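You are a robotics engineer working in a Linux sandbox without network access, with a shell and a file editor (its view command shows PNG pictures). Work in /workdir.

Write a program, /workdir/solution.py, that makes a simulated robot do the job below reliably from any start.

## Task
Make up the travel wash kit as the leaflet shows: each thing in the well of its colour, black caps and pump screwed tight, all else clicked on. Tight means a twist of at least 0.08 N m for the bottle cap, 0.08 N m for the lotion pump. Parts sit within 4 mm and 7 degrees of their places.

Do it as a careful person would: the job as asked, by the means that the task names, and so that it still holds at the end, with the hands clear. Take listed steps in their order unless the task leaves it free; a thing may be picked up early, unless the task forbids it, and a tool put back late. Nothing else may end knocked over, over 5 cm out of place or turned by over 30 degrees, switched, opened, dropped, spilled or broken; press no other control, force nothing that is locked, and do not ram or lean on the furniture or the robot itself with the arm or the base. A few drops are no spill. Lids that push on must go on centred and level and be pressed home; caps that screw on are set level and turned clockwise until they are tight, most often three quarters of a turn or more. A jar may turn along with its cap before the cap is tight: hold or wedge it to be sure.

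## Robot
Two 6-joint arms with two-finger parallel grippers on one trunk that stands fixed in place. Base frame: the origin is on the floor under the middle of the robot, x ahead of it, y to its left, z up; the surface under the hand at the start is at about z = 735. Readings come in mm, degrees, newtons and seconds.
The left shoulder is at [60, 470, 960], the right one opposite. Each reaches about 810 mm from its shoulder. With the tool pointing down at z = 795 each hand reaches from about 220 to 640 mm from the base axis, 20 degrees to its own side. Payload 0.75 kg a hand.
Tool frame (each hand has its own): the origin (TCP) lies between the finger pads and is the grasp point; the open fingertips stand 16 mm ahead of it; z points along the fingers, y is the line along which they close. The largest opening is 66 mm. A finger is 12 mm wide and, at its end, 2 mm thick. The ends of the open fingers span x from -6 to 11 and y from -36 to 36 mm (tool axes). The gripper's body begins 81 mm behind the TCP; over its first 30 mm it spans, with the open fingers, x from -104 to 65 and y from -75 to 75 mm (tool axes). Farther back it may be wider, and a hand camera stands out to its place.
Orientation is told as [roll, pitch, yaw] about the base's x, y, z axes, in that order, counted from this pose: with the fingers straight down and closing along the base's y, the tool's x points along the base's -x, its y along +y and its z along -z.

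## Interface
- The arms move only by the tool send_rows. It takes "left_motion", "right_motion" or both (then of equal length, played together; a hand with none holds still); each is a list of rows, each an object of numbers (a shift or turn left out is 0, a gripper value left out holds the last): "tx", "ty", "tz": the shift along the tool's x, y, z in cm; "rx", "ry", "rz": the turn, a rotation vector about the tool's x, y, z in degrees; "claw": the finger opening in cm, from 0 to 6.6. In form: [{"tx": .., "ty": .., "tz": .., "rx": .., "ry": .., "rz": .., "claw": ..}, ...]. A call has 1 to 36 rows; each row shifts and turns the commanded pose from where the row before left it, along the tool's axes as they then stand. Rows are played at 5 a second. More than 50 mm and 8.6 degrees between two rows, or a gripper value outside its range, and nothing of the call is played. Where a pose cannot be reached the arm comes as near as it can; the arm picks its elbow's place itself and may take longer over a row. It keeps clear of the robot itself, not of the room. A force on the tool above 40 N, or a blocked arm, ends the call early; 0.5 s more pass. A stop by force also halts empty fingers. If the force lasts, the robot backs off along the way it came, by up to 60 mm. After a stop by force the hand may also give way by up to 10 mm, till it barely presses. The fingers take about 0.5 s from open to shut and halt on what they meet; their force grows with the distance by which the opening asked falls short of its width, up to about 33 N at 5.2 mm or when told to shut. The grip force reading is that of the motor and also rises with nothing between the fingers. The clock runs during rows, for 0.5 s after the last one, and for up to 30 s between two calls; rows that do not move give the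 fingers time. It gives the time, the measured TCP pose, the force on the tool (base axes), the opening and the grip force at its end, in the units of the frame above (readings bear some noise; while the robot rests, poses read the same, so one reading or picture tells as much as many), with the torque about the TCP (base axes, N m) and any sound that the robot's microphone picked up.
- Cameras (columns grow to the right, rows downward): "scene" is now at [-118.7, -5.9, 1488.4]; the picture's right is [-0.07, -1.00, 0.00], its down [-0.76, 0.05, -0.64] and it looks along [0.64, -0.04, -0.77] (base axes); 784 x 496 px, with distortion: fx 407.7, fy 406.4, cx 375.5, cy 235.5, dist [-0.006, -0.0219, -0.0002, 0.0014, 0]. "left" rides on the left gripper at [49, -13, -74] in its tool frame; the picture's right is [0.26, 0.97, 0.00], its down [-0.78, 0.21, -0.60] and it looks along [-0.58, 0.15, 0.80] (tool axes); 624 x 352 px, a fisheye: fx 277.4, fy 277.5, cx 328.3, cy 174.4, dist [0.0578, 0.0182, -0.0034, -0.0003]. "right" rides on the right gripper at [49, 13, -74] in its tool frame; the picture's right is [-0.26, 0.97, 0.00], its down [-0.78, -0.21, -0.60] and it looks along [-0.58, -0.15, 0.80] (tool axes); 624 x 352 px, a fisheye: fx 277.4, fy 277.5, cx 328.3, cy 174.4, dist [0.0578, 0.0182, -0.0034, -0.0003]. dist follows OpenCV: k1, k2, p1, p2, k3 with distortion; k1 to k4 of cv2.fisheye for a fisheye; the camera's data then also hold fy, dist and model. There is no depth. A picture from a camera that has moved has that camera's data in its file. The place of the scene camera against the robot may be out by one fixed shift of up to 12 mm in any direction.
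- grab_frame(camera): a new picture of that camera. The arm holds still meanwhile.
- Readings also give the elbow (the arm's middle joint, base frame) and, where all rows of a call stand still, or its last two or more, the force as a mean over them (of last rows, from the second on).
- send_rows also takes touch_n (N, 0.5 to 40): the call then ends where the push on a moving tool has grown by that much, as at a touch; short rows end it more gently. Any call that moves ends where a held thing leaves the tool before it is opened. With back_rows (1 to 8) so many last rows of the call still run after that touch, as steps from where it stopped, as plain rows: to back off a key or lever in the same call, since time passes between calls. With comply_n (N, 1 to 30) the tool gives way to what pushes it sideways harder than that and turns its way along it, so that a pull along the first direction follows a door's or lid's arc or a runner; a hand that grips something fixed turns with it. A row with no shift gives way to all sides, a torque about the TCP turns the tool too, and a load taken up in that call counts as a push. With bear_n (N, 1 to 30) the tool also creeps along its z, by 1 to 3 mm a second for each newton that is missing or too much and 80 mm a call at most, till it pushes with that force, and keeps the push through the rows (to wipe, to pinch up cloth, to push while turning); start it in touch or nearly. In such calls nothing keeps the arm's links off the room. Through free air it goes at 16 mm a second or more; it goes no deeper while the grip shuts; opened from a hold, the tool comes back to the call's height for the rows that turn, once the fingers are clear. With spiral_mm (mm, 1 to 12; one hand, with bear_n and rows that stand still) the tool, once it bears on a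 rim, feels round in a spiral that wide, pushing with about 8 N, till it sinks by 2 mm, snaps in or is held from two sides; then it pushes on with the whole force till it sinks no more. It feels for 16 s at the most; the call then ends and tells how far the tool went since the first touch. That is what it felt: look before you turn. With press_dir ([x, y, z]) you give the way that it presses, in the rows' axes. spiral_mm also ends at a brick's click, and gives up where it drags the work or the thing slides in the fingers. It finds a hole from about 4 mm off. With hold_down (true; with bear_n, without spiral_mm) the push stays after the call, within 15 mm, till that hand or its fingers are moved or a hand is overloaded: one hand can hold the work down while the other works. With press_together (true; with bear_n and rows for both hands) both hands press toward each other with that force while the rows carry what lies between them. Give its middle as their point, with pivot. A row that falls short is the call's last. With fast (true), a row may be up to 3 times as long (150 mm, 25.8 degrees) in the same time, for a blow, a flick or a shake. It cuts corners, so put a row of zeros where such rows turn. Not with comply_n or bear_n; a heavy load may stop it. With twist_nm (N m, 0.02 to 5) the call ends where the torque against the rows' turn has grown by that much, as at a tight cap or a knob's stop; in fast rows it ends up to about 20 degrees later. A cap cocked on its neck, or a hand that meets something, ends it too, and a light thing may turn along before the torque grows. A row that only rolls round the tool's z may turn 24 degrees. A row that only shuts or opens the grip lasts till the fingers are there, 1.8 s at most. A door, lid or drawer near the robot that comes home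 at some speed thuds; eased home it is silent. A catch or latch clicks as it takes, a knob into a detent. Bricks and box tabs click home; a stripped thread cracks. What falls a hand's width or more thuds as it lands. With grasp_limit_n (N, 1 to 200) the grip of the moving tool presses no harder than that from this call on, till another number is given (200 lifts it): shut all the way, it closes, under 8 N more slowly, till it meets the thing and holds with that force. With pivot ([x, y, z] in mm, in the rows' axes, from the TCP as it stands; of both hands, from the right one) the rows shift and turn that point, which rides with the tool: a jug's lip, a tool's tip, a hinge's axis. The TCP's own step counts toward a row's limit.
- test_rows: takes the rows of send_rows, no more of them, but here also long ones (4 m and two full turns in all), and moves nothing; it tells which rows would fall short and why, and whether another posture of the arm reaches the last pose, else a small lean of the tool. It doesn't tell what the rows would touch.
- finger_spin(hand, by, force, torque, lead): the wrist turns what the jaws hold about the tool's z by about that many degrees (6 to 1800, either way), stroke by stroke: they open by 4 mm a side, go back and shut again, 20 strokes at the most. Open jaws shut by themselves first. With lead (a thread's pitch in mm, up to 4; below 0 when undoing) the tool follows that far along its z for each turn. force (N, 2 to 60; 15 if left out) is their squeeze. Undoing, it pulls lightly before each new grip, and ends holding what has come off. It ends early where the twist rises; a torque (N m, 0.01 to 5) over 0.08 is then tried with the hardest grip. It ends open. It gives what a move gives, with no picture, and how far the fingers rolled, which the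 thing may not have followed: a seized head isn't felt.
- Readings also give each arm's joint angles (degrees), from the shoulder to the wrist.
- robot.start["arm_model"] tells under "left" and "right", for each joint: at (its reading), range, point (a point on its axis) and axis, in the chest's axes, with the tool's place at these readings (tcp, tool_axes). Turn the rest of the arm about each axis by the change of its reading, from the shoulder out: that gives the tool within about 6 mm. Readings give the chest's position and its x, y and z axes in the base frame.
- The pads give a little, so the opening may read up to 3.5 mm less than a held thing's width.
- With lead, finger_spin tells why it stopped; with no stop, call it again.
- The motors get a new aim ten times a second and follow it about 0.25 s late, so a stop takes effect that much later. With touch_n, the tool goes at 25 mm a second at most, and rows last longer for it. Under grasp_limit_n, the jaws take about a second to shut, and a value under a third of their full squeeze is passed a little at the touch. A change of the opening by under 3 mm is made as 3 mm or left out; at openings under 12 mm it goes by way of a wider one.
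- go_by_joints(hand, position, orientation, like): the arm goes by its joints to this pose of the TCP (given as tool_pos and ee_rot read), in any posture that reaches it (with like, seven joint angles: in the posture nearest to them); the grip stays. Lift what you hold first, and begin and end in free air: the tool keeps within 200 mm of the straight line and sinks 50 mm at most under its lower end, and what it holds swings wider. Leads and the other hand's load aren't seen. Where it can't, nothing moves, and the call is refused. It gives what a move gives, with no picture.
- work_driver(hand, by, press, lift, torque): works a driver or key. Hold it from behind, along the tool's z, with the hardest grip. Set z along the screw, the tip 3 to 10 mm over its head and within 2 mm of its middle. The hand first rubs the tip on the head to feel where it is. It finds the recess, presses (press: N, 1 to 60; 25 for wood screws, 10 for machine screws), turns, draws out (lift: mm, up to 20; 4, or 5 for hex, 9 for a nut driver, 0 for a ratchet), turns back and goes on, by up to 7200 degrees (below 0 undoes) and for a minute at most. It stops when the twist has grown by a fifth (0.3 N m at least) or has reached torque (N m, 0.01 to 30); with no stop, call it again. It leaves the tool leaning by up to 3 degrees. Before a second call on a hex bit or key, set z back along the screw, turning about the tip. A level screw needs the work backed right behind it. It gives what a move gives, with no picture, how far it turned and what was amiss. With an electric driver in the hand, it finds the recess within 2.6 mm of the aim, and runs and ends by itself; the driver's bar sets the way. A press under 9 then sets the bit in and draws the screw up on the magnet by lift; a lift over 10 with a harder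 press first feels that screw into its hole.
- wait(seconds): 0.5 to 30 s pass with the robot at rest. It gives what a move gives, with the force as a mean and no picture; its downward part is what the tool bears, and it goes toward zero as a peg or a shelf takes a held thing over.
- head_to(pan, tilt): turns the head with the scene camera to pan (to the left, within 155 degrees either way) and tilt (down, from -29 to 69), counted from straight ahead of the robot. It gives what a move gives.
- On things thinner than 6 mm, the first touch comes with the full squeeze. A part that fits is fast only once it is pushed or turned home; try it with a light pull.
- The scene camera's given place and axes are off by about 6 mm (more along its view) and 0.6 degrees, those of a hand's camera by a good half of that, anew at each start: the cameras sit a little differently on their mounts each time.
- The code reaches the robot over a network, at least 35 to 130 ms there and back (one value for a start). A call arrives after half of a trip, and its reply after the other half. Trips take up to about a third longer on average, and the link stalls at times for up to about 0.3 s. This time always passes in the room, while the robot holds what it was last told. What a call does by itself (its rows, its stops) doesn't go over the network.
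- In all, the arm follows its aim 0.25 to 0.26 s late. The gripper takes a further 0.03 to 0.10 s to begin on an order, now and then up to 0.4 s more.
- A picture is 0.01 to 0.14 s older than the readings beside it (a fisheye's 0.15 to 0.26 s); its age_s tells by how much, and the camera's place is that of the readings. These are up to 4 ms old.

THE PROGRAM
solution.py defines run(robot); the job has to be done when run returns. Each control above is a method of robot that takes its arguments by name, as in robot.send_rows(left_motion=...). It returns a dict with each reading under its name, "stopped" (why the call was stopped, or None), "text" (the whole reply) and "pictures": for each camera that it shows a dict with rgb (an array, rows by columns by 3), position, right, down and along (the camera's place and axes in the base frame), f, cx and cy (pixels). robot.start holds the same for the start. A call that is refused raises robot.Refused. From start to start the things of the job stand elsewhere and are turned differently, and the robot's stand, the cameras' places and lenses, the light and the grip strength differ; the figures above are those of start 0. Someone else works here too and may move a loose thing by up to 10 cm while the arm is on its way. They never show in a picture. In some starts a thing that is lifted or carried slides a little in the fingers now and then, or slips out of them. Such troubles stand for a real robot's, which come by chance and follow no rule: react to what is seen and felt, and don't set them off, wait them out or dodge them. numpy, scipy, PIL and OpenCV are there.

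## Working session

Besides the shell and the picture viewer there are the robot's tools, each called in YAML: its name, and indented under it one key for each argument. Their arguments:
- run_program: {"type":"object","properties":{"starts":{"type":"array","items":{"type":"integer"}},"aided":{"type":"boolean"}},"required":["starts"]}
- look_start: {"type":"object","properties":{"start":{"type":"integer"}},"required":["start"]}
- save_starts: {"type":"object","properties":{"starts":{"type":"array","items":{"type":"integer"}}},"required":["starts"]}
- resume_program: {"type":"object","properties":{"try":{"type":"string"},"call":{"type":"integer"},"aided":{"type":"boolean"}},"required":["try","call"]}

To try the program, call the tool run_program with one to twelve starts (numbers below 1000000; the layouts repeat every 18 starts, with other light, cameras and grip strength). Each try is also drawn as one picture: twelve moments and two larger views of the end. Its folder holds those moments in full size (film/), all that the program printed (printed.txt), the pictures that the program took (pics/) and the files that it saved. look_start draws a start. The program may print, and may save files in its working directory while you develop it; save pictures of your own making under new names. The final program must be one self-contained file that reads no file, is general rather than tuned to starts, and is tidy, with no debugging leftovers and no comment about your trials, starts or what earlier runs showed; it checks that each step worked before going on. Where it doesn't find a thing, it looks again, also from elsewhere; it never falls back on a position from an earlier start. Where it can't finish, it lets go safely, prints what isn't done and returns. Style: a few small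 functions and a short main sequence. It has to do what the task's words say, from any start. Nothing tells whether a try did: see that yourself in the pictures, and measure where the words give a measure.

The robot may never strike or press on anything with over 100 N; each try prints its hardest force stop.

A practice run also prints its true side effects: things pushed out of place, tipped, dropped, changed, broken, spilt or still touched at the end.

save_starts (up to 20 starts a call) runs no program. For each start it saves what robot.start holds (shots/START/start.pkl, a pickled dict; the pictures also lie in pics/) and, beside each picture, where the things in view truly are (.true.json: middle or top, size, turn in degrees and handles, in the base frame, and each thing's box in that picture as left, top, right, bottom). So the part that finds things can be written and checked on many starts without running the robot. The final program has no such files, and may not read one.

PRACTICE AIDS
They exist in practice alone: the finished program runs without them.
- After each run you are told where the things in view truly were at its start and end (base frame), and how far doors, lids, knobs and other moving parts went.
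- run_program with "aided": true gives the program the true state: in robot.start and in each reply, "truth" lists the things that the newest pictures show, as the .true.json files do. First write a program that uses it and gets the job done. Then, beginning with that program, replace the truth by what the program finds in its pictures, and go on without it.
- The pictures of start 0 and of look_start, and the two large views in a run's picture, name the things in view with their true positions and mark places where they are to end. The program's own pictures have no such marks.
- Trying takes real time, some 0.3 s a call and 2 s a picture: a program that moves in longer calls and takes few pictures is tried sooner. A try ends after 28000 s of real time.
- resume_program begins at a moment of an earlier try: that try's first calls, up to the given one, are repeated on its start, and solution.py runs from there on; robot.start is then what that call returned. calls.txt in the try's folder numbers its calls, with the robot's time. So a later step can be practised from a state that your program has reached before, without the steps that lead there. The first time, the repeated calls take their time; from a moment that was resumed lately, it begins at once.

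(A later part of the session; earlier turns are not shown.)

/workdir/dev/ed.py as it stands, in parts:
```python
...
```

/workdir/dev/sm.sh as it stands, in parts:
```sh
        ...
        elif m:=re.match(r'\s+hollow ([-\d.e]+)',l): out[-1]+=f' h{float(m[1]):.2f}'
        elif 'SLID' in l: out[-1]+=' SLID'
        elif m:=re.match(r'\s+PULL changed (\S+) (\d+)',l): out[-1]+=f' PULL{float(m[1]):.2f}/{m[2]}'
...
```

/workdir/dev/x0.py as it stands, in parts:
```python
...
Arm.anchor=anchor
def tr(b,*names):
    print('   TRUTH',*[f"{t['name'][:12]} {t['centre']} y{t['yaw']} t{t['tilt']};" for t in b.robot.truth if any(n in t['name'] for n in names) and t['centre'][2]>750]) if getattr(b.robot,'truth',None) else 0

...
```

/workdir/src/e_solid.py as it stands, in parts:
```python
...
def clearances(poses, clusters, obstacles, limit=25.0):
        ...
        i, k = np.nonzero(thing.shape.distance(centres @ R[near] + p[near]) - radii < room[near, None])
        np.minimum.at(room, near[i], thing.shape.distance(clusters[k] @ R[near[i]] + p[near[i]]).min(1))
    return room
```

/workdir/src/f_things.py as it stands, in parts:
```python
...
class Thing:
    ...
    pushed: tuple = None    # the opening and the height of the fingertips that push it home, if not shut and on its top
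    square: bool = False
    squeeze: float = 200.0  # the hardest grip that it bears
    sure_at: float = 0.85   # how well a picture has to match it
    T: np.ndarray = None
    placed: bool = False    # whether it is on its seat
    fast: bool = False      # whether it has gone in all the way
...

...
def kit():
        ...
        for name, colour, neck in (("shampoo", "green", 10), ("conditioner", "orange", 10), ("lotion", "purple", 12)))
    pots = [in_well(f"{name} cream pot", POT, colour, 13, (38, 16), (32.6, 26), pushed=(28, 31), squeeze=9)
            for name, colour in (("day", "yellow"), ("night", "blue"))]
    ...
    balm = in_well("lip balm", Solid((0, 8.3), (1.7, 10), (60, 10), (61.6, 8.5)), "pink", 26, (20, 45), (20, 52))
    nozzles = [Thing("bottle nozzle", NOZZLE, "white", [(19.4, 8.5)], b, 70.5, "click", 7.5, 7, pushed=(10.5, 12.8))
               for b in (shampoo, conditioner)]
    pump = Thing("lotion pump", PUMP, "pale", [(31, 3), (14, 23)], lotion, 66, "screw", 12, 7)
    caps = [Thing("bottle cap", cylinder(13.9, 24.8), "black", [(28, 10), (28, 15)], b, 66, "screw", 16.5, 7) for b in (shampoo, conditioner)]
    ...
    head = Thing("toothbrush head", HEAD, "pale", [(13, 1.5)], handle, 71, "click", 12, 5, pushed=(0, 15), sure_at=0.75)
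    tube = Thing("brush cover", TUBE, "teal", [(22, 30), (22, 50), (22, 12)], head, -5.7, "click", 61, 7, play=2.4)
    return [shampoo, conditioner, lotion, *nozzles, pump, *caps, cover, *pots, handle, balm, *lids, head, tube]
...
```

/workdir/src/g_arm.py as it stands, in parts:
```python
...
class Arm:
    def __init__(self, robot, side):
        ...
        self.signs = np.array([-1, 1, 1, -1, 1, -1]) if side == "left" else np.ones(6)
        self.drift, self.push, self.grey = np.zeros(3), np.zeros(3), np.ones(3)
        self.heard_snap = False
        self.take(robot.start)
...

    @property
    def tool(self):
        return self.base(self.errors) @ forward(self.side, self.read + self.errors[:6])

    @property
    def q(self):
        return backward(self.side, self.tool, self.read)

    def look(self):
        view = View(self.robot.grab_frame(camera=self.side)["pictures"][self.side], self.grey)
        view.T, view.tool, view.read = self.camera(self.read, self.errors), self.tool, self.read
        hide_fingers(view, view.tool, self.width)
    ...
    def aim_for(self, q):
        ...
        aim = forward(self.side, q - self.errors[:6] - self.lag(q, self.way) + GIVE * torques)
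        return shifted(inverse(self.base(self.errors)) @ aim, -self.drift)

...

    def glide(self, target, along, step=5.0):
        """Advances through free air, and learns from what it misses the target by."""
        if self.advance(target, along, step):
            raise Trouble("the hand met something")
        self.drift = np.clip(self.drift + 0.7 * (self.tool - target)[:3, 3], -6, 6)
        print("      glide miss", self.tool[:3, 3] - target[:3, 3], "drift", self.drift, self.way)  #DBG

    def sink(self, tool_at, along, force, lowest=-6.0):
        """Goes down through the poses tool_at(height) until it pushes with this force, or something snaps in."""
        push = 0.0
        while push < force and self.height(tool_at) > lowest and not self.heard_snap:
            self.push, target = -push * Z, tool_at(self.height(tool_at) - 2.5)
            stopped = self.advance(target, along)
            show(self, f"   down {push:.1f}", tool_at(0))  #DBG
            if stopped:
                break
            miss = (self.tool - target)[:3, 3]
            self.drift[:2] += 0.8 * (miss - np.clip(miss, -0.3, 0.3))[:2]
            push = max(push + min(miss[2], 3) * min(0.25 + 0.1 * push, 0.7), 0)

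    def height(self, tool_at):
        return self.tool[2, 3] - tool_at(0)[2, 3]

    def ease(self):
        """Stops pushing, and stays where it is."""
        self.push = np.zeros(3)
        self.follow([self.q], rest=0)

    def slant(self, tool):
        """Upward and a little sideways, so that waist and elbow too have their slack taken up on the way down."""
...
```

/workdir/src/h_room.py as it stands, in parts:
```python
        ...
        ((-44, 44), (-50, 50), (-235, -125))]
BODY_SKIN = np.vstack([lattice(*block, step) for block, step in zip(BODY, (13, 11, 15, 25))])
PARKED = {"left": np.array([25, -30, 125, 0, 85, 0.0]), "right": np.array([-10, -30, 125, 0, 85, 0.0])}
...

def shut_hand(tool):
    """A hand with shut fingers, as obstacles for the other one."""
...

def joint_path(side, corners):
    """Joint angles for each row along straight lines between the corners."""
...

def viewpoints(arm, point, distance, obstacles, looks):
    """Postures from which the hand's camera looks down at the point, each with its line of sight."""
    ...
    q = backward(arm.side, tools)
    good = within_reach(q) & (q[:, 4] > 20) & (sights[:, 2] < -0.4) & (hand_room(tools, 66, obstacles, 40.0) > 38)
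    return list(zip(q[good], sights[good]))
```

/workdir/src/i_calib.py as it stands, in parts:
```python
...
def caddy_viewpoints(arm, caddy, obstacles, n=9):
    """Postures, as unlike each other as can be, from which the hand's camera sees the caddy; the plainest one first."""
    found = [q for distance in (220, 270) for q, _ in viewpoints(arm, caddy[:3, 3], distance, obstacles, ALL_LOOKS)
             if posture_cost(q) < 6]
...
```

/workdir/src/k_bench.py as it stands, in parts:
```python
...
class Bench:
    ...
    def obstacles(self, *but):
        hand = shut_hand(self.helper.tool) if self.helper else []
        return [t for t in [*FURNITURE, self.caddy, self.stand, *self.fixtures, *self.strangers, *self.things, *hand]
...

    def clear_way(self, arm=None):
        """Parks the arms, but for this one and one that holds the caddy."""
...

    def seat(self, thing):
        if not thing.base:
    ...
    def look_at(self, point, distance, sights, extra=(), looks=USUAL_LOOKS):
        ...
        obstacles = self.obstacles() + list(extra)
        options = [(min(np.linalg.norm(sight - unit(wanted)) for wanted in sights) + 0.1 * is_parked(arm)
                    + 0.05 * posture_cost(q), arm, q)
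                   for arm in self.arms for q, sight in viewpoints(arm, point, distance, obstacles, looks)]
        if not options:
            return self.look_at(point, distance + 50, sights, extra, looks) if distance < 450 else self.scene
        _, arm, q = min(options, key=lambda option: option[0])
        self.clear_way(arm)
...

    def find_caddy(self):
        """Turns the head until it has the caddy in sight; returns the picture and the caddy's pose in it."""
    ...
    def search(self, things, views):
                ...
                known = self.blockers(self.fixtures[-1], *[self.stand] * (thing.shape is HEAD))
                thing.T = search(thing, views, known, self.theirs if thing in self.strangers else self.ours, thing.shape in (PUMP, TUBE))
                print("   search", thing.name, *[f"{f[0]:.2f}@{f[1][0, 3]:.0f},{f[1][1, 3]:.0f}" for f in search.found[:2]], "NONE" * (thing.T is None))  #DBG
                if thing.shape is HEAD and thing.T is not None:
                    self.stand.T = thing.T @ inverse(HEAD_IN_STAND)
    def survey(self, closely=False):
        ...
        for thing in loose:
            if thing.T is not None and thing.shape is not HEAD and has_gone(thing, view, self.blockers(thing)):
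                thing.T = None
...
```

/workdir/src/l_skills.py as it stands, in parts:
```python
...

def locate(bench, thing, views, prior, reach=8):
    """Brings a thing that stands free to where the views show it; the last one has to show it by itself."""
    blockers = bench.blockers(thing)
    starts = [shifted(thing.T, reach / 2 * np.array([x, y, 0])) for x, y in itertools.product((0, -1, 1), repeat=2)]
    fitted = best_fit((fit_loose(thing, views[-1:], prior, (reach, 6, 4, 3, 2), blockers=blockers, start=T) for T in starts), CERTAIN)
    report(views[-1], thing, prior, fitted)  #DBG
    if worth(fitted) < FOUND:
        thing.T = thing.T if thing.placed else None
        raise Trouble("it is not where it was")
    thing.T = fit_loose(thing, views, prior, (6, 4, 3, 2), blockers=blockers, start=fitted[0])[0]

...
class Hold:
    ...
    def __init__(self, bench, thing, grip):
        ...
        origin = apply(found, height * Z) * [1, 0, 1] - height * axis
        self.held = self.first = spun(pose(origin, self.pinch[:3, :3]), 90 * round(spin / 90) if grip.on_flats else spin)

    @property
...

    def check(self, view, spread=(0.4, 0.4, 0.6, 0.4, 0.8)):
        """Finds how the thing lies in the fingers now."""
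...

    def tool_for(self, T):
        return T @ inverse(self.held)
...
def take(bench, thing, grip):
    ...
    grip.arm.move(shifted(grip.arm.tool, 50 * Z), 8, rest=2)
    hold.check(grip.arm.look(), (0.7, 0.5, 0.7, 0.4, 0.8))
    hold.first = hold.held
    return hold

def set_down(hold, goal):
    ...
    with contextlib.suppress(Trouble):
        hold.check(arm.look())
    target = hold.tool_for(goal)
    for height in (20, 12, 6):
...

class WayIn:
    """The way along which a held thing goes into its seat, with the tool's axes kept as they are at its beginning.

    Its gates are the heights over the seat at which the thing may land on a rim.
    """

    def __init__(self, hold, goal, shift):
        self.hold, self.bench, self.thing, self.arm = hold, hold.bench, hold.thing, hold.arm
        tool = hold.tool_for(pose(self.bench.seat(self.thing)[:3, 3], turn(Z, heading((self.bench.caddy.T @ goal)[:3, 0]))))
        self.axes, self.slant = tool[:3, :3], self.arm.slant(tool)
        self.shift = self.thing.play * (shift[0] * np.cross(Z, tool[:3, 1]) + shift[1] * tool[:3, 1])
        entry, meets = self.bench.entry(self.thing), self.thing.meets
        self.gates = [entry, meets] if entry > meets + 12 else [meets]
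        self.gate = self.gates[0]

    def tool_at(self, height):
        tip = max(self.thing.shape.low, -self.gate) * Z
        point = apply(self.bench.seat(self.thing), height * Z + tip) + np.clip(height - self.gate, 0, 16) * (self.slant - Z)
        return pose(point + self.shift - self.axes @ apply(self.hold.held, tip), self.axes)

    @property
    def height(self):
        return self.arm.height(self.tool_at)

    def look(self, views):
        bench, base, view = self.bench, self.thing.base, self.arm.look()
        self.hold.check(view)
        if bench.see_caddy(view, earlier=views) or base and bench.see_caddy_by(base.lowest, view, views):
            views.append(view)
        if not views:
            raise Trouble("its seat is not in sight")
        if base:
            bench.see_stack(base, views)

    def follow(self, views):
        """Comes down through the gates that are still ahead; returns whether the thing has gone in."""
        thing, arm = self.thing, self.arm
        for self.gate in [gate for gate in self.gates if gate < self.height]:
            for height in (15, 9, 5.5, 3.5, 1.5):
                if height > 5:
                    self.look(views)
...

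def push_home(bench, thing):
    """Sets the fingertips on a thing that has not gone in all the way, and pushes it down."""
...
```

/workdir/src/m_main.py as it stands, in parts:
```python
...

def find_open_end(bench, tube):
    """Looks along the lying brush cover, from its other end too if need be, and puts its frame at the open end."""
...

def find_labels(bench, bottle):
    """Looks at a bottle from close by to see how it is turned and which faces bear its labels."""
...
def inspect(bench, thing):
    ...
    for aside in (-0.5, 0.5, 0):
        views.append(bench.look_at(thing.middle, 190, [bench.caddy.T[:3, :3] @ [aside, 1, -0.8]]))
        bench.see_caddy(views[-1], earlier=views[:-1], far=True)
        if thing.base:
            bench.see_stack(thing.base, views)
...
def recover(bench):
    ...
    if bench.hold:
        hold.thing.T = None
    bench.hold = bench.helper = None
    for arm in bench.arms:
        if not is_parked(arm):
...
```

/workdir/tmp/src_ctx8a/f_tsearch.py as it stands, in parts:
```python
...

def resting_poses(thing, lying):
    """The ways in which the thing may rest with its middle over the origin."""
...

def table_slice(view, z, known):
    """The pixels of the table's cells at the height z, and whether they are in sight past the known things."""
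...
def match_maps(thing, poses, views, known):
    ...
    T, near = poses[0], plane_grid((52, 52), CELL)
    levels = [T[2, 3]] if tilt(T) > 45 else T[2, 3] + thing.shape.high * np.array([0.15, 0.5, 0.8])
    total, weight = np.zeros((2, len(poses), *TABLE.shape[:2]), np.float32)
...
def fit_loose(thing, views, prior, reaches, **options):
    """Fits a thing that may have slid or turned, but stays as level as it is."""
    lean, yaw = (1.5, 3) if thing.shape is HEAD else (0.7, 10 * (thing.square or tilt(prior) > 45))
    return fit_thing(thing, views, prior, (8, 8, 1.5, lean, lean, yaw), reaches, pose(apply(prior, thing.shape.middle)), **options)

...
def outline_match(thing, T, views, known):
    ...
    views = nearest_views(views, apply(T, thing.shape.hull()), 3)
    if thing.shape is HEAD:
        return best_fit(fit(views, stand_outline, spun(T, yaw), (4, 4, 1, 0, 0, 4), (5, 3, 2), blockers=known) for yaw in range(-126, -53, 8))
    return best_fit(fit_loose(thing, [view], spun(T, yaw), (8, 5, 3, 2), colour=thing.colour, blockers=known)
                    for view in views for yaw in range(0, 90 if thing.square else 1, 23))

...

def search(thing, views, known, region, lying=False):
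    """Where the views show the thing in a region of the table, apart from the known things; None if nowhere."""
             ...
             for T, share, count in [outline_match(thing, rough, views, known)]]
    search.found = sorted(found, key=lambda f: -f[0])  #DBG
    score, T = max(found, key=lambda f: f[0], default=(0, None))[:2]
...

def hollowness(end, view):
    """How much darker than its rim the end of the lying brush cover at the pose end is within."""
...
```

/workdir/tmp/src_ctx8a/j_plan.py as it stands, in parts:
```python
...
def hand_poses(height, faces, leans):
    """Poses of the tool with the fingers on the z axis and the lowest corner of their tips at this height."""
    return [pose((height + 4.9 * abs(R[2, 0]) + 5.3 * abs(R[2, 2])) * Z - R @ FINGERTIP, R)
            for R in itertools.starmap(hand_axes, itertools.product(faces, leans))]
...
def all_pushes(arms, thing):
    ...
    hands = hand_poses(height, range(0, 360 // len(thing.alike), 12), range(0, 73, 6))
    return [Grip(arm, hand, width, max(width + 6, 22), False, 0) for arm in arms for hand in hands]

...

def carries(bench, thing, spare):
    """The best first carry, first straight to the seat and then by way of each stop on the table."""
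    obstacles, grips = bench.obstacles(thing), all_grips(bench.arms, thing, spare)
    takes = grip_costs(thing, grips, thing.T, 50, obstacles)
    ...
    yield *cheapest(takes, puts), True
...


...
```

```bash
cd /workdir && rm -rf tmp/src_ctx9a && cp -r src tmp/src_ctx9a
python3 - <<'E'
import sys; sys.path.insert(0,'dev')
from ed import *
# thin obstacles, finer skin, two-finger obstacle
sub('e_solid','''        np.minimum.at(room, near[i], thing.shape.distance(clusters[k] @ R[near[i]] + p[near[i]]).min(1))
''','''        thinness = 2 * max(9.5 - thing.shape.radius, 0)  # a thin thing could pass between the points
        np.minimum.at(room, near[i], thing.shape.distance(clusters[k] @ R[near[i]] + p[near[i]]).min(1) - thinness)
''')
sub('h_room','(13, 11, 15, 25)','(12, 11, 14, 16)')
between('h_room','def shut_hand(tool):','def joint_path','''def hand_at(tool, width):
    """A hand, as obstacles for the other one."""
    blocks = [Thing("hand", box((x[1] - x[0]) / 2, y[1], *z), T=tool @ pose(np.mean(x) * X)) for x, y, z in BODY]
    finger = Solid((-77, 25, 1, 17, 17), (-35, 22, 1, 15, 15), (17, 6, 1, 1, 1))
    return blocks + [Thing("finger", finger, T=spun(tool @ pose(2.5 * X), angle) @ pose(width / 2 * Y)) for angle in (0, 180)]


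''')
sub('j_plan','shut_hand(tool)','hand_at(tool, 0)')
sub('k_bench','shut_hand(self.helper.tool)','hand_at(self.helper.tool, self.helper.width)')
sub('j_plan','max(width + 6, 22)','max(width + 6, 30)')
# arm
between('g_arm','    def glide(','    def height(','''    def glide(self, target, along, step=5.0):
        """Advances through free air, and learns from what it misses the target by."""
        if self.advance(target, along, step) or gap(self.tool, target) > 11:
            raise Trouble("the hand met something")
        self.drift = np.clip(self.drift + 0.7 * (self.tool - target)[:3, 3], -6, 6)
        print("      glide miss", self.tool[:3, 3] - target[:3, 3], "drift", self.drift, self.way)  #DBG

    def sink(self, tool_at, along, force, lowest=-6.0):
        """Goes down through the poses tool_at(height) until it pushes with this force, or something snaps in."""
        push = 0.0
        while push < force and self.height(tool_at) > lowest and not self.heard_snap:
            self.push, target = -push * Z, tool_at(self.height(tool_at) - 2.5)
            stopped = self.advance(target, along)
            show(self, f"   down {push:.1f}", tool_at(0))  #DBG
            if stopped:
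                break
            miss = (self.tool - target)[:3, 3]
            self.swerve[:2] = np.clip(self.swerve + 0.8 * (miss - np.clip(miss, -0.3, 0.3)), -3 - push / 2, 3 + push / 2)[:2]
            push = max(push + min(miss[2], 3) * min(0.25 + 0.1 * push, 0.7), 0)

''')
between('g_arm','    def ease(self):','    def slant','''    def ease(self):
        """Stops pushing, and stays where it is."""
        self.push, self.swerve, self.way = np.zeros(3), np.zeros(3), np.zeros(6)
        self.follow([self.q], rest=0)

''')
sub('g_arm','''        self.drift, self.push, self.grey = np.zeros(3), np.zeros(3), np.ones(3)
''','''        self.drift, self.swerve = np.zeros(3), np.zeros(3)  # by how much it misses its aim in free air, and more when sinking
        self.push, self.grey = np.zeros(3), np.ones(3)
''')
sub('g_arm','@ aim, -self.drift)','@ aim, -self.drift - self.swerve)')
E
grep -n "ease()\|\.sink(" src/*.py; python3 - <<'E'
import re,glob,numpy as np,pickle,sys
sys.path.insert(0,'/workdir/dev')
from lib import *
# jump of the hand on opening after a sink
J=[]
for f in sorted(glob.glob('/workdir/runs/028*/sent.pkl')):
    S=pickle.load(open(f,'rb'))
    for a,b,c in zip(S,S[1:],S[2:]):
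        if a[0]==b[0]==c[0] and a[5][2]<-1 and b[5][2]==0 and c[6]>b[6]+4:
            J.append((-a[5][2],*(forward(c[0],c[2])-forward(a[0],a[2]))[:3,3]))
J=np.array(J); d=np.linalg.norm(J[:,1:3],axis=1)
for lo,hi in ((1,3),(3,3.6),(3.6,9),(9,20)): m=(J[:,0]>lo)&(J[:,0]<=hi); print(lo,hi,m.sum(),np.percentile(d[m],[50,90,100]),np.percentile(J[m,3],[0,50,100]))
E
```

```text
src/l_skills.py:35:    arm.ease()
src/l_skills.py:117:            self.arm.sink(lambda height: shifted(tool, height * Z), -Z, TOUCH)
src/l_skills.py:148:    arm.sink(lambda height: shifted(target, height * Z), -Z, TOUCH / 2)
src/l_skills.py:198:            arm.sink(self.tool_at, -self.slant, TOUCH, rests - 6 * (self.gate == thing.meets))
src/l_skills.py:202:            arm.sink(self.tool_at, -self.slant, PRESS, -3)
src/l_skills.py:219:        arm.ease()
src/l_skills.py:240:    arm.sink(lambda height: shifted(tool, height * Z), -Z, HARD_PRESS if thing.base else PRESS / 2, -thing.meets - 6)
src/l_skills.py:261:    arm.sink(lambda height: shifted(tool, height * Z), -Z, PRESS * 0.7)
src/l_skills.py:281:    arm.ease()
src/m_main.py:76:        hold.arm.ease()
src/m_main.py:87:                hold.arm.sink(lambda height: shifted(tool, height * Z), -Z, TOUCH, -200)
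1 3 11 [0.5  1.84 3.7 ] [-4.7 -0.1  0.8]
3 3.6 252 [0.94 2.04 2.94] [-2.8  0.   1.7]
3.6 9 9 [1.75 4.07 7.28] [-3.1 -0.2  0.9]
9 20 7 [1.1  2.73 3.32] [-1.7  0.5  0.8]
```

```bash
cd /workdir && python3 - <<'E'
import sys; sys.path.insert(0,'dev')
from ed import *
between('l_skills','def locate(','    report(views[-1], thing, prior, fitted)','''def locate(bench, thing, views, prior, reach=8):
    """Brings a thing that stands free to where the views show it; the last one has to show it by itself."""
    def fit_from(T, reach, colour):
        T = fit_loose(thing, views[-1:], prior, (reach, 6), colour=colour, blockers=blockers, start=T)[0]
        return fit_loose(thing, views[-1:], prior, (4, 3, 2), blockers=blockers, start=T)

    blockers = bench.blockers(thing)
    starts = [shifted(thing.T, reach / 2 * np.array([x, y, 0])) for x, y in itertools.product((0, -1, 1), repeat=2)]
    fitted = best_fit((fit_from(T, *way) for way in ((reach, None), (reach, thing.colour), (5, None)) for T in starts), CERTAIN)
''')
between('l_skills','    def check(self','    def tool_for','''    def check(self, views, spread=(0.4, 0.4, 0.6, 0.4, 0.8)):
        """Finds how the thing lies in the fingers now."""
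        tool, thing, view = self.arm.tool, self.thing, views[-1]
        thing.T, pinch = tool @ self.held, tool @ self.pinch
        if self.is_lost:
            raise Trouble("it slipped out of the fingers")
        spread = (*spread, 2 if thing.square and not self.grip.on_flats else 0.3)
        stayed = self.bench.see(thing, views, tool @ self.settled, spread, pinch)
        T, outline = thing.T, thing.outline(apply(inverse(thing.T), view.eye))[:, 0]
        slid = [nudged(pinch, (x, 0, z, 0, angle, 0)) @ inverse(self.pinch) @ held for held in (self.held, self.as_taken)
                for angle, x, z in itertools.product((0, -12, 12), (0, -5, 5), (0, -4, 4, -8, -12, -16))]
        if stayed < CERTAIN - 0.05 and self.bench.see(thing, views, T, np.maximum(spread, (2, 0, 6, 0, 5, 0)), pinch, slid, max(stayed + 0.08, FOUND)):
            moved = np.linalg.norm(view.pixels(apply(thing.T, outline)) - view.pixels(apply(T, outline)), axis=1)
            if len(views) > 1 or not stayed or np.average(moved, weights=view.sees(apply(T, outline)) + 1e-6) > 4.5:
                T, self.settled = thing.T, inverse(tool) @ thing.T
                print("      SLID")  #DBG
        elif not stayed:
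            raise Trouble("it is not in the fingers as it should be")
        thing.T, self.held = T, inverse(tool) @ T

''')
sub('l_skills','''        self.held = self.first = spun(pose(origin, self.pinch[:3, :3]), 90 * round(spin / 90) if grip.on_flats else spin)
''','''        self.as_taken = spun(pose(origin, self.pinch[:3, :3]), 90 * round(spin / 90) if grip.on_flats else spin)
        self.held = self.settled = self.as_taken
''')
sub('l_skills','''    hold.check(grip.arm.look(), (0.7, 0.5, 0.7, 0.4, 0.8))
    hold.first = hold.held
''','''    hold.check([grip.arm.look()], (0.7, 0.5, 0.7, 0.4, 0.8))
    hold.settled = hold.held
''')
sub('l_skills','''        hold.check(arm.look())
    target =''','''        hold.check([arm.look()])
    target =''')
between('l_skills','class WayIn:','def push_home','''class WayIn:
    """The way along which a held thing goes into its seat, with the tool's axes kept as they are at its beginning.

    Its gates are the heights over the seat at which the thing may land on a rim.
    """

    def __init__(self, hold, goal, shift):
        self.hold, self.bench, self.thing, self.arm, self.views = hold, hold.bench, hold.thing, hold.arm, []
        tool = hold.tool_for(pose(self.bench.seat(self.thing)[:3, 3], turn(Z, heading((self.bench.caddy.T @ goal)[:3, 0]))))
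        self.axes, self.slant = tool[:3, :3], self.arm.slant(tool)
        self.shift = self.thing.play * (shift[0] * np.cross(Z, tool[:3, 1]) + shift[1] * tool[:3, 1])
        entry, meets = self.bench.entry(self.thing), self.thing.meets
        self.gates = [entry, meets] if entry > meets + 12 else [meets]
        self.gate = self.gates[0]

    @property
    def tip(self):
        """The point of the thing that comes to the gate."""
        return max(self.thing.shape.low, -self.gate) * Z

    def tool_at(self, height):
        point = apply(self.bench.seat(self.thing), height * Z + self.tip) + np.clip(height - self.gate, 0, 16) * (self.slant - Z)
        return pose(point + self.shift - self.axes @ apply(self.hold.held, self.tip), self.axes)

    @property
    def height(self):
        return self.arm.height(self.tool_at)

    def look_past(self):
        """Finds the thing and the caddy with the camera of the hand that holds it; returns whether that can be done."""
        bench, base, view = self.bench, self.thing.base, self.arm.look()
        self.hold.check([view])
        if bench.see_caddy(view, earlier=self.views) or base and bench.see_caddy_by(base.lowest, view, self.views):
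            self.views.append(view)
        return view in self.views

    def look_across(self):
        """Finds the thing and the caddy with the other hand's camera, from two sides."""
        bench, thing = self.bench, self.thing
        thing.T, bench.helper, self.views = self.arm.tool @ self.hold.held, self.arm, []
        point = apply(bench.seat(thing), self.gate * Z + self.tip)
        for yaw in (35, -35):
            sights = [turn(Z, heading(point - SHOULDER[arm.side]) + yaw) @ (X - 0.7 * Z) for arm in bench.free_arms]
            bench.add_view(self.views, point, sights, ALL_LOOKS)
        bench.clear_way()
        self.hold.check(self.views, (3, 3, 3, 1, 2))
        bench.helper = None

    def look(self, across):
        if across or not self.look_past():
            self.look_across()
        if self.thing.base:
            self.bench.see_stack(self.thing.base, self.views)

    def follow(self, across):
        """Comes down through the gates that are still ahead; returns whether the thing has gone in."""
        thing, arm = self.thing, self.arm
        for self.gate in [gate for gate in self.gates if gate < self.height]:
            for heights in ((15, 9), (5.5, 3.5, 1.5)):
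                self.look(across)
                if tilt(thing.T) > 2.5:
                    return False
                for height in heights:
                    arm.glide(self.tool_at(min(self.gate + height, self.height - 1)), -self.slant)
            rests = thing.rests if self.gate == thing.meets else self.gate - 7.5
            arm.sink(self.tool_at, -self.slant, TOUCH, rests - 6 * (self.gate == thing.meets))
            if self.height > max(rests + 2.5, self.gate - 5):
                return False
        if thing.fixing == "click":
            arm.sink(self.tool_at, -self.slant, PRESS, -3)
        return thing.meets - thing.rests > 3


def lower(hold, goal):
    """Lets the held thing into its seat; where it lands on a rim, it is lifted and tried again a little aside."""
    bench, thing, arm = hold.bench, hold.thing, hold.arm
    goal, is_long = inverse(bench.caddy.T) @ goal, bench.entry(thing) > 25
    way, across = WayIn(hold, goal, (0, 0)), is_long and bool(thing.base)
    hold.travel(backward(arm.side, way.tool_at(max(bench.entry(thing) + 22, thing.meets + 30))))
    for shift in RETRY_SHIFTS:
        gone_in = way.follow(across)
        arm.ease()
        if gone_in or arm.heard_snap:
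            return
        snap(arm, "blocked")  #DBG
        if thing.fixing == "click" and not is_long and way.height < thing.meets + 2 and not hold.comes_off():
            return
        height, arm.drift, across = max(way.height, way.gate + 20), np.zeros(3), is_long
        arm.move(way.tool_at(height), 6, rest=2)
        way.look(across)
        way = WayIn(hold, goal, shift)
        arm.move(way.tool_at(height), 6, rest=0)
        arm.anchor()
    raise Trouble("it does not go into its seat")


''')
sub('k_bench','''                   for arm in self.arms for q, sight''','''                   for arm in self.free_arms for q, sight''')
between('k_bench','    def clear_way','    def seat','''    @property
    def free_arms(self):
        return [arm for arm in self.arms if arm is not self.helper]

    def clear_way(self, arm=None):
        """Parks the free arms, but for this one."""
        for other in self.free_arms:
            if other is not arm:
                park(other, self.obstacles())

''')
sub('k_bench','''    def find_caddy(self):''','''    def add_view(self, views, point, sights, looks=USUAL_LOOKS):
        """Adds a close look at a point over the caddy to the views."""
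        views.append(self.look_at(point, 185, sights, looks=looks))
        self.see_caddy(views[-1], earlier=views[:-1], far=True)

    def find_caddy(self):''')
sub('m_main','''        views.append(bench.look_at(thing.middle, 190, [bench.caddy.T[:3, :3] @ [aside, 1, -0.8]]))
        bench.see_caddy(views[-1], earlier=views[:-1], far=True)
''','''        bench.add_view(views, thing.middle, [bench.caddy.T[:3, :3] @ [aside, 1, -0.8]])
''')
E
cat > tmp/t.py <<'E'
import sys; sys.path.insert(0,'/workdir/dev')
from off import *
for run in sys.argv[1:]:
  for name in ('shampoo bottle','conditioner bottle','lotion bottle','lotion pump','bottle cap','toothbrush handle','lip balm','brush cover'):
    b=load(run,name); th=[t for t in b.things if t.name==name][0]
    for k in range(3):
        grip,goal,final=plan_carry(b,th); th.T=goal
        if final: break
    e=b.entry(th); th.T=shifted(goal,(e+9)*Z); tool=th.T@grip.hand
    point=goal[:3,3]+(e+th.shape.low)*Z; other=[a for a in b.arms if a is not grip.arm][0]
    t=time.time(); vp=viewpoints(other,point,185,b.obstacles()+hand_at(tool,grip.width),ALL_LOOKS); h=heading(point-SHOULDER[other.side])
    qh=backward(grip.arm.side,tool); P=chain(grip.arm.side,qh)[1]
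    for yaw in (35,-35):
        w=unit(turn(Z,h+yaw)@(X-.7*Z)); q,s=min(vp,key=lambda o:np.linalg.norm(o[1]-w)+.05*posture_cost(o[0]))
        T2,P2,_=chain(other.side,q)
        A=np.vstack([np.linspace(P[2],P[3],9),np.linspace(P[3],tool[:3,3],9)]); B=np.vstack([np.linspace(P2[2],P2[3],9),np.linspace(P2[3],backed(T2,80)[:3,3],9)])
        print('     entry',round(e),len(vp),'holder',round(heading(tool[:3,2])),'want',round(h+yaw),'got',round(heading(s)),round(np.degrees(np.arcsin(s[2]))),q.round(),'links',round(np.linalg.norm(A[:,None]-B,axis=2).min()),round(time.time()-t,2))
E
python3 tmp/t.py 028_start63 | cut -c1-140
```

```text
  plan shampoo bottle 4.5 left 42 w 34 49 -160 -90 [494.13 -17.17 741.  ] TrueTraceback (most recent call last):
  File "/workdir/tmp/t.py", line 14, in <module>
    w=unit(turn(Z,h+yaw)@(X-.7*Z)); q,s=min(vp,key=lambda o:np.linalg.norm(o[1]-w)+.05*posture_cost(o[0]))
                                        ~~~^^^^^^^^^^^^^^^^^^^^^^^^^^^^^^^^^^^^^^^^^^^^^^^^^^^^^^^^^^^^^^^
ValueError: min() iterable argument is empty
```

```bash
cd /workdir && python3 - <<'E'
import sys; sys.path.insert(0,'dev')
from ed import *
between('k_bench','        options = [(min(np.linalg.norm(sight','        _, arm, q = min(options','''        options = [(min(np.linalg.norm(sight - unit(wanted)) for wanted in sights) + farther / 300 + 0.1 * is_parked(arm)
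                    + 0.05 * min(posture_cost(q), 20), arm, q) for arm in self.free_arms for farther in (0, 30, 60, 100, 150)
                   for q, sight in viewpoints(arm, point, distance + farther, obstacles, looks)]
        if not options:
            raise Trouble("no hand has room to look at it")
''')
s=open('tmp/t.py').read()
s=s.replace("vp=viewpoints(other,point,185,b.obstacles()+hand_at(tool,grip.width),ALL_LOOKS)","vp=[(q,s,f) for f in (0,30,60,100,150) for q,s in viewpoints(other,point,185+f,b.obstacles()+hand_at(tool,grip.width),ALL_LOOKS)]").replace("q,s=min","q,s,f=min").replace("+.05*post","+o[2]/300+.05*post").replace("len(vp),","len(vp),'+',f,")
open('tmp/t.py','w').write(s)
E
python3 tmp/t.py 028_start63 | cut -c1-140
```

```text
  plan shampoo bottle 4.5 left 42 w 34 49 -160 -90 [494.13 -17.17 741.  ] True
     entry 26 58 + 100 holder 0 want 81 got 82 -32 [ 24.  33.  83.  34.  64. -73.] links 211 1.24
     entry 26 58 + 150 holder 0 want 11 got 42 -32 [ 42.   6. 121.  26.  28. -19.] links 180 1.24
  plan conditioner bottle 2.8 left 0 w 34 49 -104 180 [288.  34. 735.] False
  plan conditioner bottle 0.6 right 12 w 34 49 0 -90 [493.78 -83.17 740.99] True
     entry 26 88 + 100 holder 0 want -17 got -32 -35 [-72.  41.  74.  50.  66.  -2.] links 186 1.22
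     entry 26 88 + 100 holder 0 want -87 got -88 -32 [-32.  48.  56. -31.  73.  63.] links 205 1.22
  plan lotion bottle 0.7 right 0 w 34 49 -19 89 [ 492.08 -150.04  740.76] True
     entry 26 78 + 100 holder 7 want -20 got -21 -28 [-72.  50.  53.  28.  62. -42.] links 210 0.8
     entry 26 78 + 150 holder 7 want -90 got -90 -37 [-42.  35.  71.  -9.  45.  92.] links 226 0.81
  plan lotion pump 5.1 right 66 w 31 46 -79 44 [ 492.59 -150.09  805.6 ] True
     entry 55 223 + 30 holder 44 want -20 got -43 -26 [-52.  41.  74. -38.  27.   1.] links 172 0.83
     entry 55 223 + 30 holder 44 want -90 got -95 -35 [-48.  45.  64. -11.  27. 115.] links 168 0.83
  plan bottle cap 4.5 left 42 w 28 43 -54 -38 [666.74 210.35 800.71] True
     entry -34 9 + 150 holder -38 want 83 got 66 -36 [ 48.  52.  56. -52.  22. -64.] links 280 1.19
     entry -34 9 + 150 holder -38 want 13 got 31 -38 [48. 53. 52. 47. 24. 45.] links 256 1.19
  plan toothbrush handle 3.0 left 36 w 20 35 -18 -55 [ 427.95 -115.59  740.7 ] True
     entry 26 176 + 60 holder -55 want 79 got 85 -31 [  23.   14.  122.   44.   28. -127.] links 189 1.2
     entry 26 176 + 100 holder -55 want 9 got 15 -29 [ 67.   5. 131. -46.  29.  81.] links 199 1.21
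  plan lip balm 0.5 right 12 w 20 35 27 43 [ 426.23 -165.26  740.97] True
     entry 26 106 + 100 holder 43 want -25 got -26 -28 [-77.  45.  64.  30.  58. -45.] links 205 1.2
     entry 26 106 + 100 holder 43 want -95 got -101 -31 [-45.  43.  66. -23.  49.  97.] links 218 1.2
  plan brush cover 7.9 right 72 w 22 37 88 -2 [ 426.15 -115.76  807.53] True
     entry 60 159 + 150 holder -1 want -23 got -44 -45 [-67.  28.  54.  11.  88.   2.] links 188 0.87
     entry 60 159 + 30 holder -1 want -93 got -86 -26 [-39.  46.  56. -46.  74.  40.] links 177 0.87
```

```bash
cd /workdir && python3 - <<'E'
import sys; sys.path.insert(0,'dev')
from ed import *
sub('h_room','def viewpoints(arm, point, distance, obstacles, looks):','def viewpoints(arm, point, distance, obstacles, looks, room=24.0):')
sub('h_room','''    good = within_reach(q) & (q[:, 4] > 20) & (sights[:, 2] < -0.4) & (hand_room(tools, 66, obstacles, 40.0) > 38)
''','''    good = within_reach(q) & (q[:, 4] > 20) & (sights[:, 2] < -0.4)
    good[good] = hand_room(tools[good], 66, obstacles, room + 1) > room
''')
sub('i_calib','obstacles, ALL_LOOKS)','obstacles, ALL_LOOKS, 38.0)')
sub('k_bench','(0, 30, 60, 100, 150)','(0, 30, 70, 130)')
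s=open('tmp/t.py').read().replace('(0,30,60,100,150)','(0,30,70,130)').replace("'conditioner bottle','lotion bottle',","").replace("'bottle cap','toothbrush handle','lip balm',","")
open('tmp/t.py','w').write(s)
E
python3 tmp/t.py 028_start63 028_start60 028_start61 028_start67| cut -c1-140 | grep -v plan
```

```text
     entry 26 55 + 70 holder 0 want 81 got 82 -32 [ 26.  37.  79.  34.  62. -71.] links 185 0.31
     entry 26 55 + 130 holder 0 want 11 got 42 -32 [ 42.  10. 118.  26.  27. -20.] links 168 0.32
     entry 55 201 + 30 holder 44 want -20 got -34 -37 [-54.  43.  68. -31.  30. -32.] links 163 0.16
     entry 55 201 + 0 holder 44 want -90 got -95 -35 [-50.  50.  57.  -8.  28. 110.] links 140 0.16
     entry 60 142 + 130 holder -1 want -23 got -40 -38 [-60.  15.  85. -11.  52. -28.] links 184 0.21
     entry 60 142 + 0 holder -1 want -93 got -86 -26 [-41.  52.  47. -46.  75.  37.] links 148 0.21
     entry 26 58 + 70 holder -5 want 83 got 76 -26 [ 28.  54.  57.  48.  69. -48.] links 199 0.19
     entry 26 58 + 130 holder -5 want 13 got 26 -36 [ 73.  44.  73. -64.  73. -13.] links 183 0.19
     entry 55 315 + 30 holder 58 want -13 got -25 -32 [-53.  38.  71.   3.  41. -32.] links 162 0.29
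     entry 55 315 + 0 holder 58 want -83 got -84 -37 [-44.  47.  57.  -3.  46.  81.] links 134 0.3
     entry 60 424 + 0 holder 30 want -15 got -23 -49 [-48.  24.  90. -37.  27. -50.] links 138 0.38
     entry 60 424 + 0 holder 30 want -85 got -86 -37 [-45.  28.  80.  -4.  42.  82.] links 142 0.4
     entry 26 60 + 70 holder 0 want 83 got 85 -32 [ 31.  51.  53.  31.  72. -61.] links 180 0.23
     entry 26 60 + 130 holder 0 want 13 got 26 -36 [ 75.  40.  81. -65.  72.  -9.] links 182 0.23
     entry 55 278 + 30 holder 54 want -15 got -29 -37 [-48.  35.  81. -38.  25. -24.] links 164 0.27
     entry 55 278 + 0 holder 54 want -85 got -85 -37 [-46.  48.  54.  -3.  48.  81.] links 132 0.27
     entry 60 229 + 130 holder 8 want -18 got -29 -32 [-64.   7. 100.   8.  44. -41.] links 182 0.35
     entry 60 229 + 0 holder 8 want -88 got -89 -32 [-38.  46.  51. -30.  77.  54.] links 142 0.36
     entry 26 63 + 130 holder 3 want -13 got -26 -36 [-74.  41.  78.  65.  73.  10.] links 183 0.32
     entry 26 63 + 30 holder 3 want -83 got -76 -26 [-30.  58.  53. -49.  68.  47.] links 166 0.32
     entry 55 73 + 30 holder 31 want -19 got -41 -51 [-50.  56.  47. -49.  28. -67.] links 159 0.13
     entry 55 73 + 30 holder 31 want -89 got -72 -36 [-57.  52.  58.  61.  23.  54.] links 169 0.14
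     entry 60 159 + 30 holder 21 want -22 got -39 -38 [-53.  35.  79. -71.  22. -18.] links 170 0.24
     entry 60 159 + 0 holder 21 want -92 got -97 -35 [-52.  46.  55.  -6.  34. 109.] links 145 0.25
```

```bash
cd /workdir && python3 - <<'E'
import sys; sys.path.insert(0,'dev')
from ed import *
sub('f_things','''    square: bool = False
''','''    tilts: tuple = (0, 90)  # the angles from upright at which it can rest on the table, the usual one first
    square: bool = False
''')
sub('f_things','''    placed: bool = False ''','''    strayed: bool = False   # whether it has moved by itself since it was last seen from close by
    placed: bool = False ''')
sub('f_things','pushed=(28, 31), squeeze=9)','pushed=(28, 31), squeeze=9, tilts=(0, 90, 180))')
sub('f_things','pushed=(10.5, 12.8))','pushed=(10.5, 12.8), tilts=(0, 66, 90, 150))')
sub('f_things','lotion, 66, "screw", 12, 7)','lotion, 66, "screw", 12, 7, tilts=(90, 113, 71))')
sub('f_things','61, 7, play=2.4)','61, 7, play=2.4, tilts=(90, 0))')
between('f_tsearch','def resting_poses','def table_slice','''def resting_poses(thing, angle):
    """The ways in which the thing may rest at this angle from upright, with its middle over the origin."""
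    shape = thing.shape
    height = -((shape.hull() - shape.middle) @ turn(Y, angle)[2]).min()
    if shape is HEAD and not angle:
        height = HEAD_IN_STAND[2, 3] + shape.middle[2]
    return [pose((TABLE_Z + height) * Z, turn(Z, yaw) @ turn(Y, angle)) @ pose(-shape.middle)
            for yaw in range(0, 360 if angle % 180 else 1, 15)]


''')
sub('f_tsearch','''    levels = [T[2, 3]] if tilt(T) > 45 else''','''    levels = [apply(T, thing.shape.middle)[2]] if tilt(T) > 45 else''')
sub('f_tsearch','''    lean, yaw = (1.5, 3) if thing.shape is HEAD else (0.7, 10 * (thing.square or tilt(prior) > 45))
''','''    lean, yaw = 1.5 if thing.shape is HEAD else 0.7, 10 if thing.square or tilt(prior) > 45 else 3 * (thing.shape is HEAD)
''')
sub('f_tsearch','''    if thing.shape is HEAD:
        return best_fit(fit(views, stand''','''    if thing.shape is HEAD and tilt(T) < 45:
        return best_fit(fit(views, stand''')
between('f_tsearch','def search(thing','    search.found =','''def search(thing, views, known, region):
    """Where the views show the thing in a region of the table, apart from the known things; None if nowhere."""
    found = [(match + share * count / (count + 10), T, match, share, count)
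             for angle in thing.tilts[:None if thing.strayed else 1]
             for rough, match in candidates(thing, resting_poses(thing, angle), views, known, region)
             for T, share, count in [outline_match(thing, rough, views, known)]]
''')
sub('k_bench',''' else self.ours, thing.shape in (PUMP, TUBE))''',''' else self.ours)''')
sub('k_bench','''if thing.shape is HEAD and thing.T is not None:''','''if thing.shape is HEAD and thing.T is not None and not thing.lies:''')
sub('k_bench','''{f[1][0, 3]:.0f},{f[1][1, 3]:.0f}"''','''{f[1][0, 3]:.0f},{f[1][1, 3]:.0f}t{tilt(f[1]):.0f}"''')
sub('k_bench','''                thing.T = None
        if not closely:''','''                thing.T = None
            thing.strayed |= thing.T is None
        if not closely:''')
between('j_plan','    if takes and puts and thing.shape','        for spot, way in','''    if takes and puts:
        best = {g for costs in (takes, puts) for g in sorted(costs, key=lambda g: costs[g][0] + g.cost)[:60]}
        lying = [spun(T, heading((inverse(T) @ thing.T)[:3, 0]) * 0) for T in resting_poses(thing, 90)[::2] if thing.lies and not thing.square]
        ways = lying + [spun(pose(TABLE_Z * Z), yaw) for yaw in range(0, 180 if thing.square else 1, 20) if not thing.shape.low]
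''')
E
grep -n "resting_poses\|\.lies" src/*.py dev/g2.py dev/g5.py | cut -c1-170
```

```text
src/f_tsearch.py:8:def resting_poses(thing, angle):
src/f_tsearch.py:113:             for rough, match in candidates(thing, resting_poses(thing, angle), views, known, region)
src/j_plan.py:21:    leans, grips = range(-138, 139, 6) if thing.lies else range(0, 73, 6), []
src/j_plan.py:91:        lying = [spun(T, heading((inverse(T) @ thing.T)[:3, 0]) * 0) for T in resting_poses(thing, 90)[::2] if thing.lies and not thing.square]
src/j_plan.py:105:            if option[-1] and best[0] < 7 + 2 * thing.lies:
src/k_bench.py:112:                if thing.shape is HEAD and thing.T is not None and not thing.lies:
src/m_main.py:35:    if thing.shape is TUBE and thing.lies:
```

```bash
cd /workdir && python3 - <<'E'
import sys; sys.path.insert(0,'dev')
from ed import *
between('j_plan','def carries(','def plan_carry','''def carries(bench, thing, spare):
    """The best first carry, first straight to the seat and then by way of each stop on the table."""
    obstacles, grips, rise = bench.obstacles(thing), all_grips(bench.arms, thing, spare), bench.entry(thing) + 30
    takes, puts = grip_costs(thing, grips, thing.T, 50, obstacles), grip_costs(thing, grips, bench.seat(thing), rise, obstacles)
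    yield *cheapest(takes, puts), True
    if thing.shape is HEAD:  # it can't be set down, but may face another way
        for yaw in range(30, 360, 30):
            cost, *carry = cheapest(takes, grip_costs(thing, list(takes), spun(bench.seat(thing), yaw), rise, obstacles))
            yield cost + 12, *carry, True
    elif takes and puts:
        best = {g for costs in (takes, puts) for g in sorted(costs, key=lambda g: costs[g][0] + g.cost)[:60]}
        upright = [spun(pose(TABLE_Z * Z), yaw) for yaw in range(0, 180 if thing.square else 1, 20)]
        ways = resting_poses(thing, 90)[::2] if thing.tilts[0] or tilt(thing.T) > 135 else upright
        for spot, way in itertools.product(free_spots(bench, obstacles), ways):
            rests = grip_costs(thing, [g for g in grips if g in best], shifted(way, spot), 50, obstacles)
            first, second = cheapest(takes, rests), cheapest(rests, puts)
            yield first[0] + second[0] + 2, *first[1:], False


''')
sub('j_plan','''    """Poses of the tool with the fingers on the z axis and the lowest corner of their tips at this height."""
    return [pose((height + 4.9 * abs(R[2, 0]) + 5.3 * abs(R[2, 2])) * Z''','''    """Poses of the tool with the fingers on the z axis and the lower corner of their tips at this height."""
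    return [pose((height + 4.9 * abs(R[2, 0]) - 5.3 * R[2, 2]) * Z''')
sub('f_tsearch','range(0, 90 if thing.square else 1, 23)','range(0, 90 if thing.square and tilt(T) < 45 else 1, 23)')
sub('k_bench','''thing.T is not None and thing.shape is not HEAD and has_gone''','''thing.T is not None and thing.shape is not HEAD and has_gone''')
between('f_tsearch','def hollowness','','''def hollowness(end, radius, view):
    """How much darker than its rim the round end at this pose is within."""
    spokes = circle_edges(0 * X, radius)[:, :1] * np.linspace(0.27, 0.89, 15)[:, None]
    light = sample(view.rgb, view.pixels(apply(end, spokes))).mean(2)
    return 1 - np.percentile(light[:, :10].min(1) / (light[:, 11:].max(1) + 1), 25)
''')
between('m_main','def find_open_end','def find_labels','''def find_attitude(bench, thing):
    """Looks from two sides at a thing that has strayed, to see how it rests."""
    spot = thing.middle * [1, 1, 0]
    views = [bench.look_at(thing.middle, 170, [turn(Z, yaw) @ (X - 1.3 * Z)], looks=ALL_LOOKS) for yaw in (-45, 45)]
    poses = [thing.T] + [shifted(spun(T, spin), spot) for angle in thing.tilts for T in resting_poses(thing, angle)[::2]
                         for spin in (range(0, 360, 90) if thing.shape is HEAD else (0, 30, 60) if thing.square and not angle else (0,))]
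    rough = (fit_loose(thing, views, T, (12, 8, 5), colour=thing.colour, blockers=bench.blockers(thing))[0] for T in poses)
    fitted = best_fit(fit_loose(thing, views, prior, (4, 3, 2), blockers=bench.blockers(thing), start=T) for prior, T in zip(poses, rough))
    report(views[-1], thing, thing.T, fitted); print("   ATTITUDE", round(tilt(fitted[0])), round(worth(fitted), 2)); tr(bench, thing.name, z=0)  #DBG
    if worth(fitted) < FOUND:
        thing.T, bench.ours = None, bench.ours & (np.linalg.norm(TABLE - spot, axis=2) > 8)
        raise Trouble("it is not where it seemed to be")
    thing.T, thing.strayed = labels_along_y(thing, fitted[0], views) if thing.square else fitted[0], False


def find_open_end(bench, thing):
    """Looks along a lying cap or cover, from its other end too if need be, and puts its frame at the open end."""
    ends, ways = [], (1, -1)
    while len(ends) < 2 and all(0.1 < hollow < 0.42 or thing.shape is not TUBE for hollow, _ in ends):
        view = bench.look_at(thing.middle, 180, [way * thing.T[:3, 2] - 0.8 * Z for way in ways], looks=ALL_LOOKS)
        locate(bench, thing, [view], thing.T, 12)
        thing.T, ways = min(thing.T, thing.end_for_end, key=lambda T: gap(T, view.T)), (-1,)
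        ends.append((hollowness(thing.T, thing.shape.radius, view), thing.T))
        print("   hollow", ends[-1][0], "sight", unit(thing.middle - view.eye) @ thing.T[:3, :3])  #DBG
    hollow, thing.T = max(ends, key=lambda end: end[0])
    thing.T = thing.T if hollow > 0.1 else thing.end_for_end


''')
sub('m_main','''    if thing.shape is TUBE and thing.lies:
        find_open_end(bench, thing)
    if thing.square:
''','''    if thing.strayed:
        find_attitude(bench, thing)
    if thing.is_plain and thing.lies:
        find_open_end(bench, thing)
    if thing.square and not thing.lies:
''')
sub('f_things','''    @property
    def alike(self):''','''    @property
    def is_plain(self):
        """Whether its outline does not tell its ends apart, though only one is open."""
        return len(self.shape.rings) == 2

    @property
    def end_for_end(self):
        return self.T @ pose(self.shape.high * Z, turn(X, 180))

    @property
    def alike(self):''')
sub('m_main','''        hold.thing.T = None
''','''        hold.thing.T = None
        hold.thing.tilts = (90,) if hold.thing.shape is HEAD else hold.thing.tilts
''')
sub('/workdir/dev/x0.py','def tr(b,*names):','def tr(b,*names,z=750):')
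sub('/workdir/dev/x0.py',"t['centre'][2]>750","t['centre'][2]>z")
s=open('/workdir/dev/sm.sh').read()
s=s.replace("        elif 'SLID'","""        elif m:=re.match(r'\\s+ATTITUDE (\\d+) (\\S+)',l): out[-1]+=f' ATT{m[1]}/{m[2]}'
        elif 'DROPPED' in l: out[-1]+=' DROP'
        elif 'SLID'""")
open('/workdir/dev/sm.sh','w').write(s)
E
cat > dev/x14.py <<'E'
# whole job without screwing; some things are let fall on their first carry
ATTEMPTS=4; RETRY_SHIFTS=RETRY_SHIFTS[:4]
def screw(b,t): t.fast=True; t.level+=t.rests
_travel=Hold.travel; FALL=[]
def falling(self,q):
    if self.thing in FALL:
        FALL.remove(self.thing); arm=self.arm; plain=arm.send
        def send(rows,**o):
            rows=rows[:9]; rows[min(3,len(rows)-1)]['claw']=min(self.grip.opening,66)/10; print('   DROPPED'); return plain(rows,**o) or 'dropped'
        arm.send=send
        try: _travel(self,q)
        finally: del arm.send; arm.send([{'claw':0.0},{},{}])
    _travel(self,q)
Hold.travel=falling
def whole(robot):
    import traceback
    b=Bench(robot); b.set_up(); errors=0
    k=int(abs(robot.start['left_tool_pos'][0])*10)%2
    FALL.extend(b.things[i] for i in ([1,3,6,8,9,11,14,16],[2,4,5,7,10,12,13,15])[k])
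    for t in b.things:
        if t.base and not t.base.placed: continue
        try: assemble(b,t)
        except robot.Refused as e: print('REFUSED',e); recover(b)
        except Exception:
            print(traceback.format_exc()); errors+=1
            if errors>2: raise
            recover(b)
    b.clear_way(); state(b,'end')
def run(robot): guarded(whole,robot)
E
cat > tmp/t.py <<'E'
import sys; sys.path.insert(0,'/workdir/dev')
from off import *
rng=np.random.default_rng(1)
for i,name in ((1,'conditioner bottle'),(3,'bottle nozzle'),(5,'lotion pump'),(6,'bottle cap'),(8,'pump cover'),(9,'day cream pot'),(11,'toothbrush handle'),(13,'pot lid'),(15,'toothbrush head')):
  b=load('028_start64',name); th=b.things[i]
  spots=free_spots(b,b.obstacles(th))
  for a in th.tilts[1:]+((180,) if th.is_plain else ()):
    for k in range(2):
        P=resting_poses(th,a); th.T=shifted(P[rng.integers(len(P))],spots[rng.integers(len(spots))]); t=time.time(); print(a,th.middle.round(),end='')
        try:
            for n in range(3):
                grip,goal,final=plan_carry(b,th); th.T=goal
                if final: break
        except Trouble as e: print('FAIL',e)
        print('T',round(time.time()-t))
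E
python3 tmp/t.py | tr '\n' ' ' | sed 's/ T \([0-9]*\) /(\1s)\n/g; s/ w [^[]*\[[^]]*\]//g' | cut -c1-150
```

```text
Still running in the background as job /tmp/bash_jobs.1000/c26cf611e09e (pid 15580).
```

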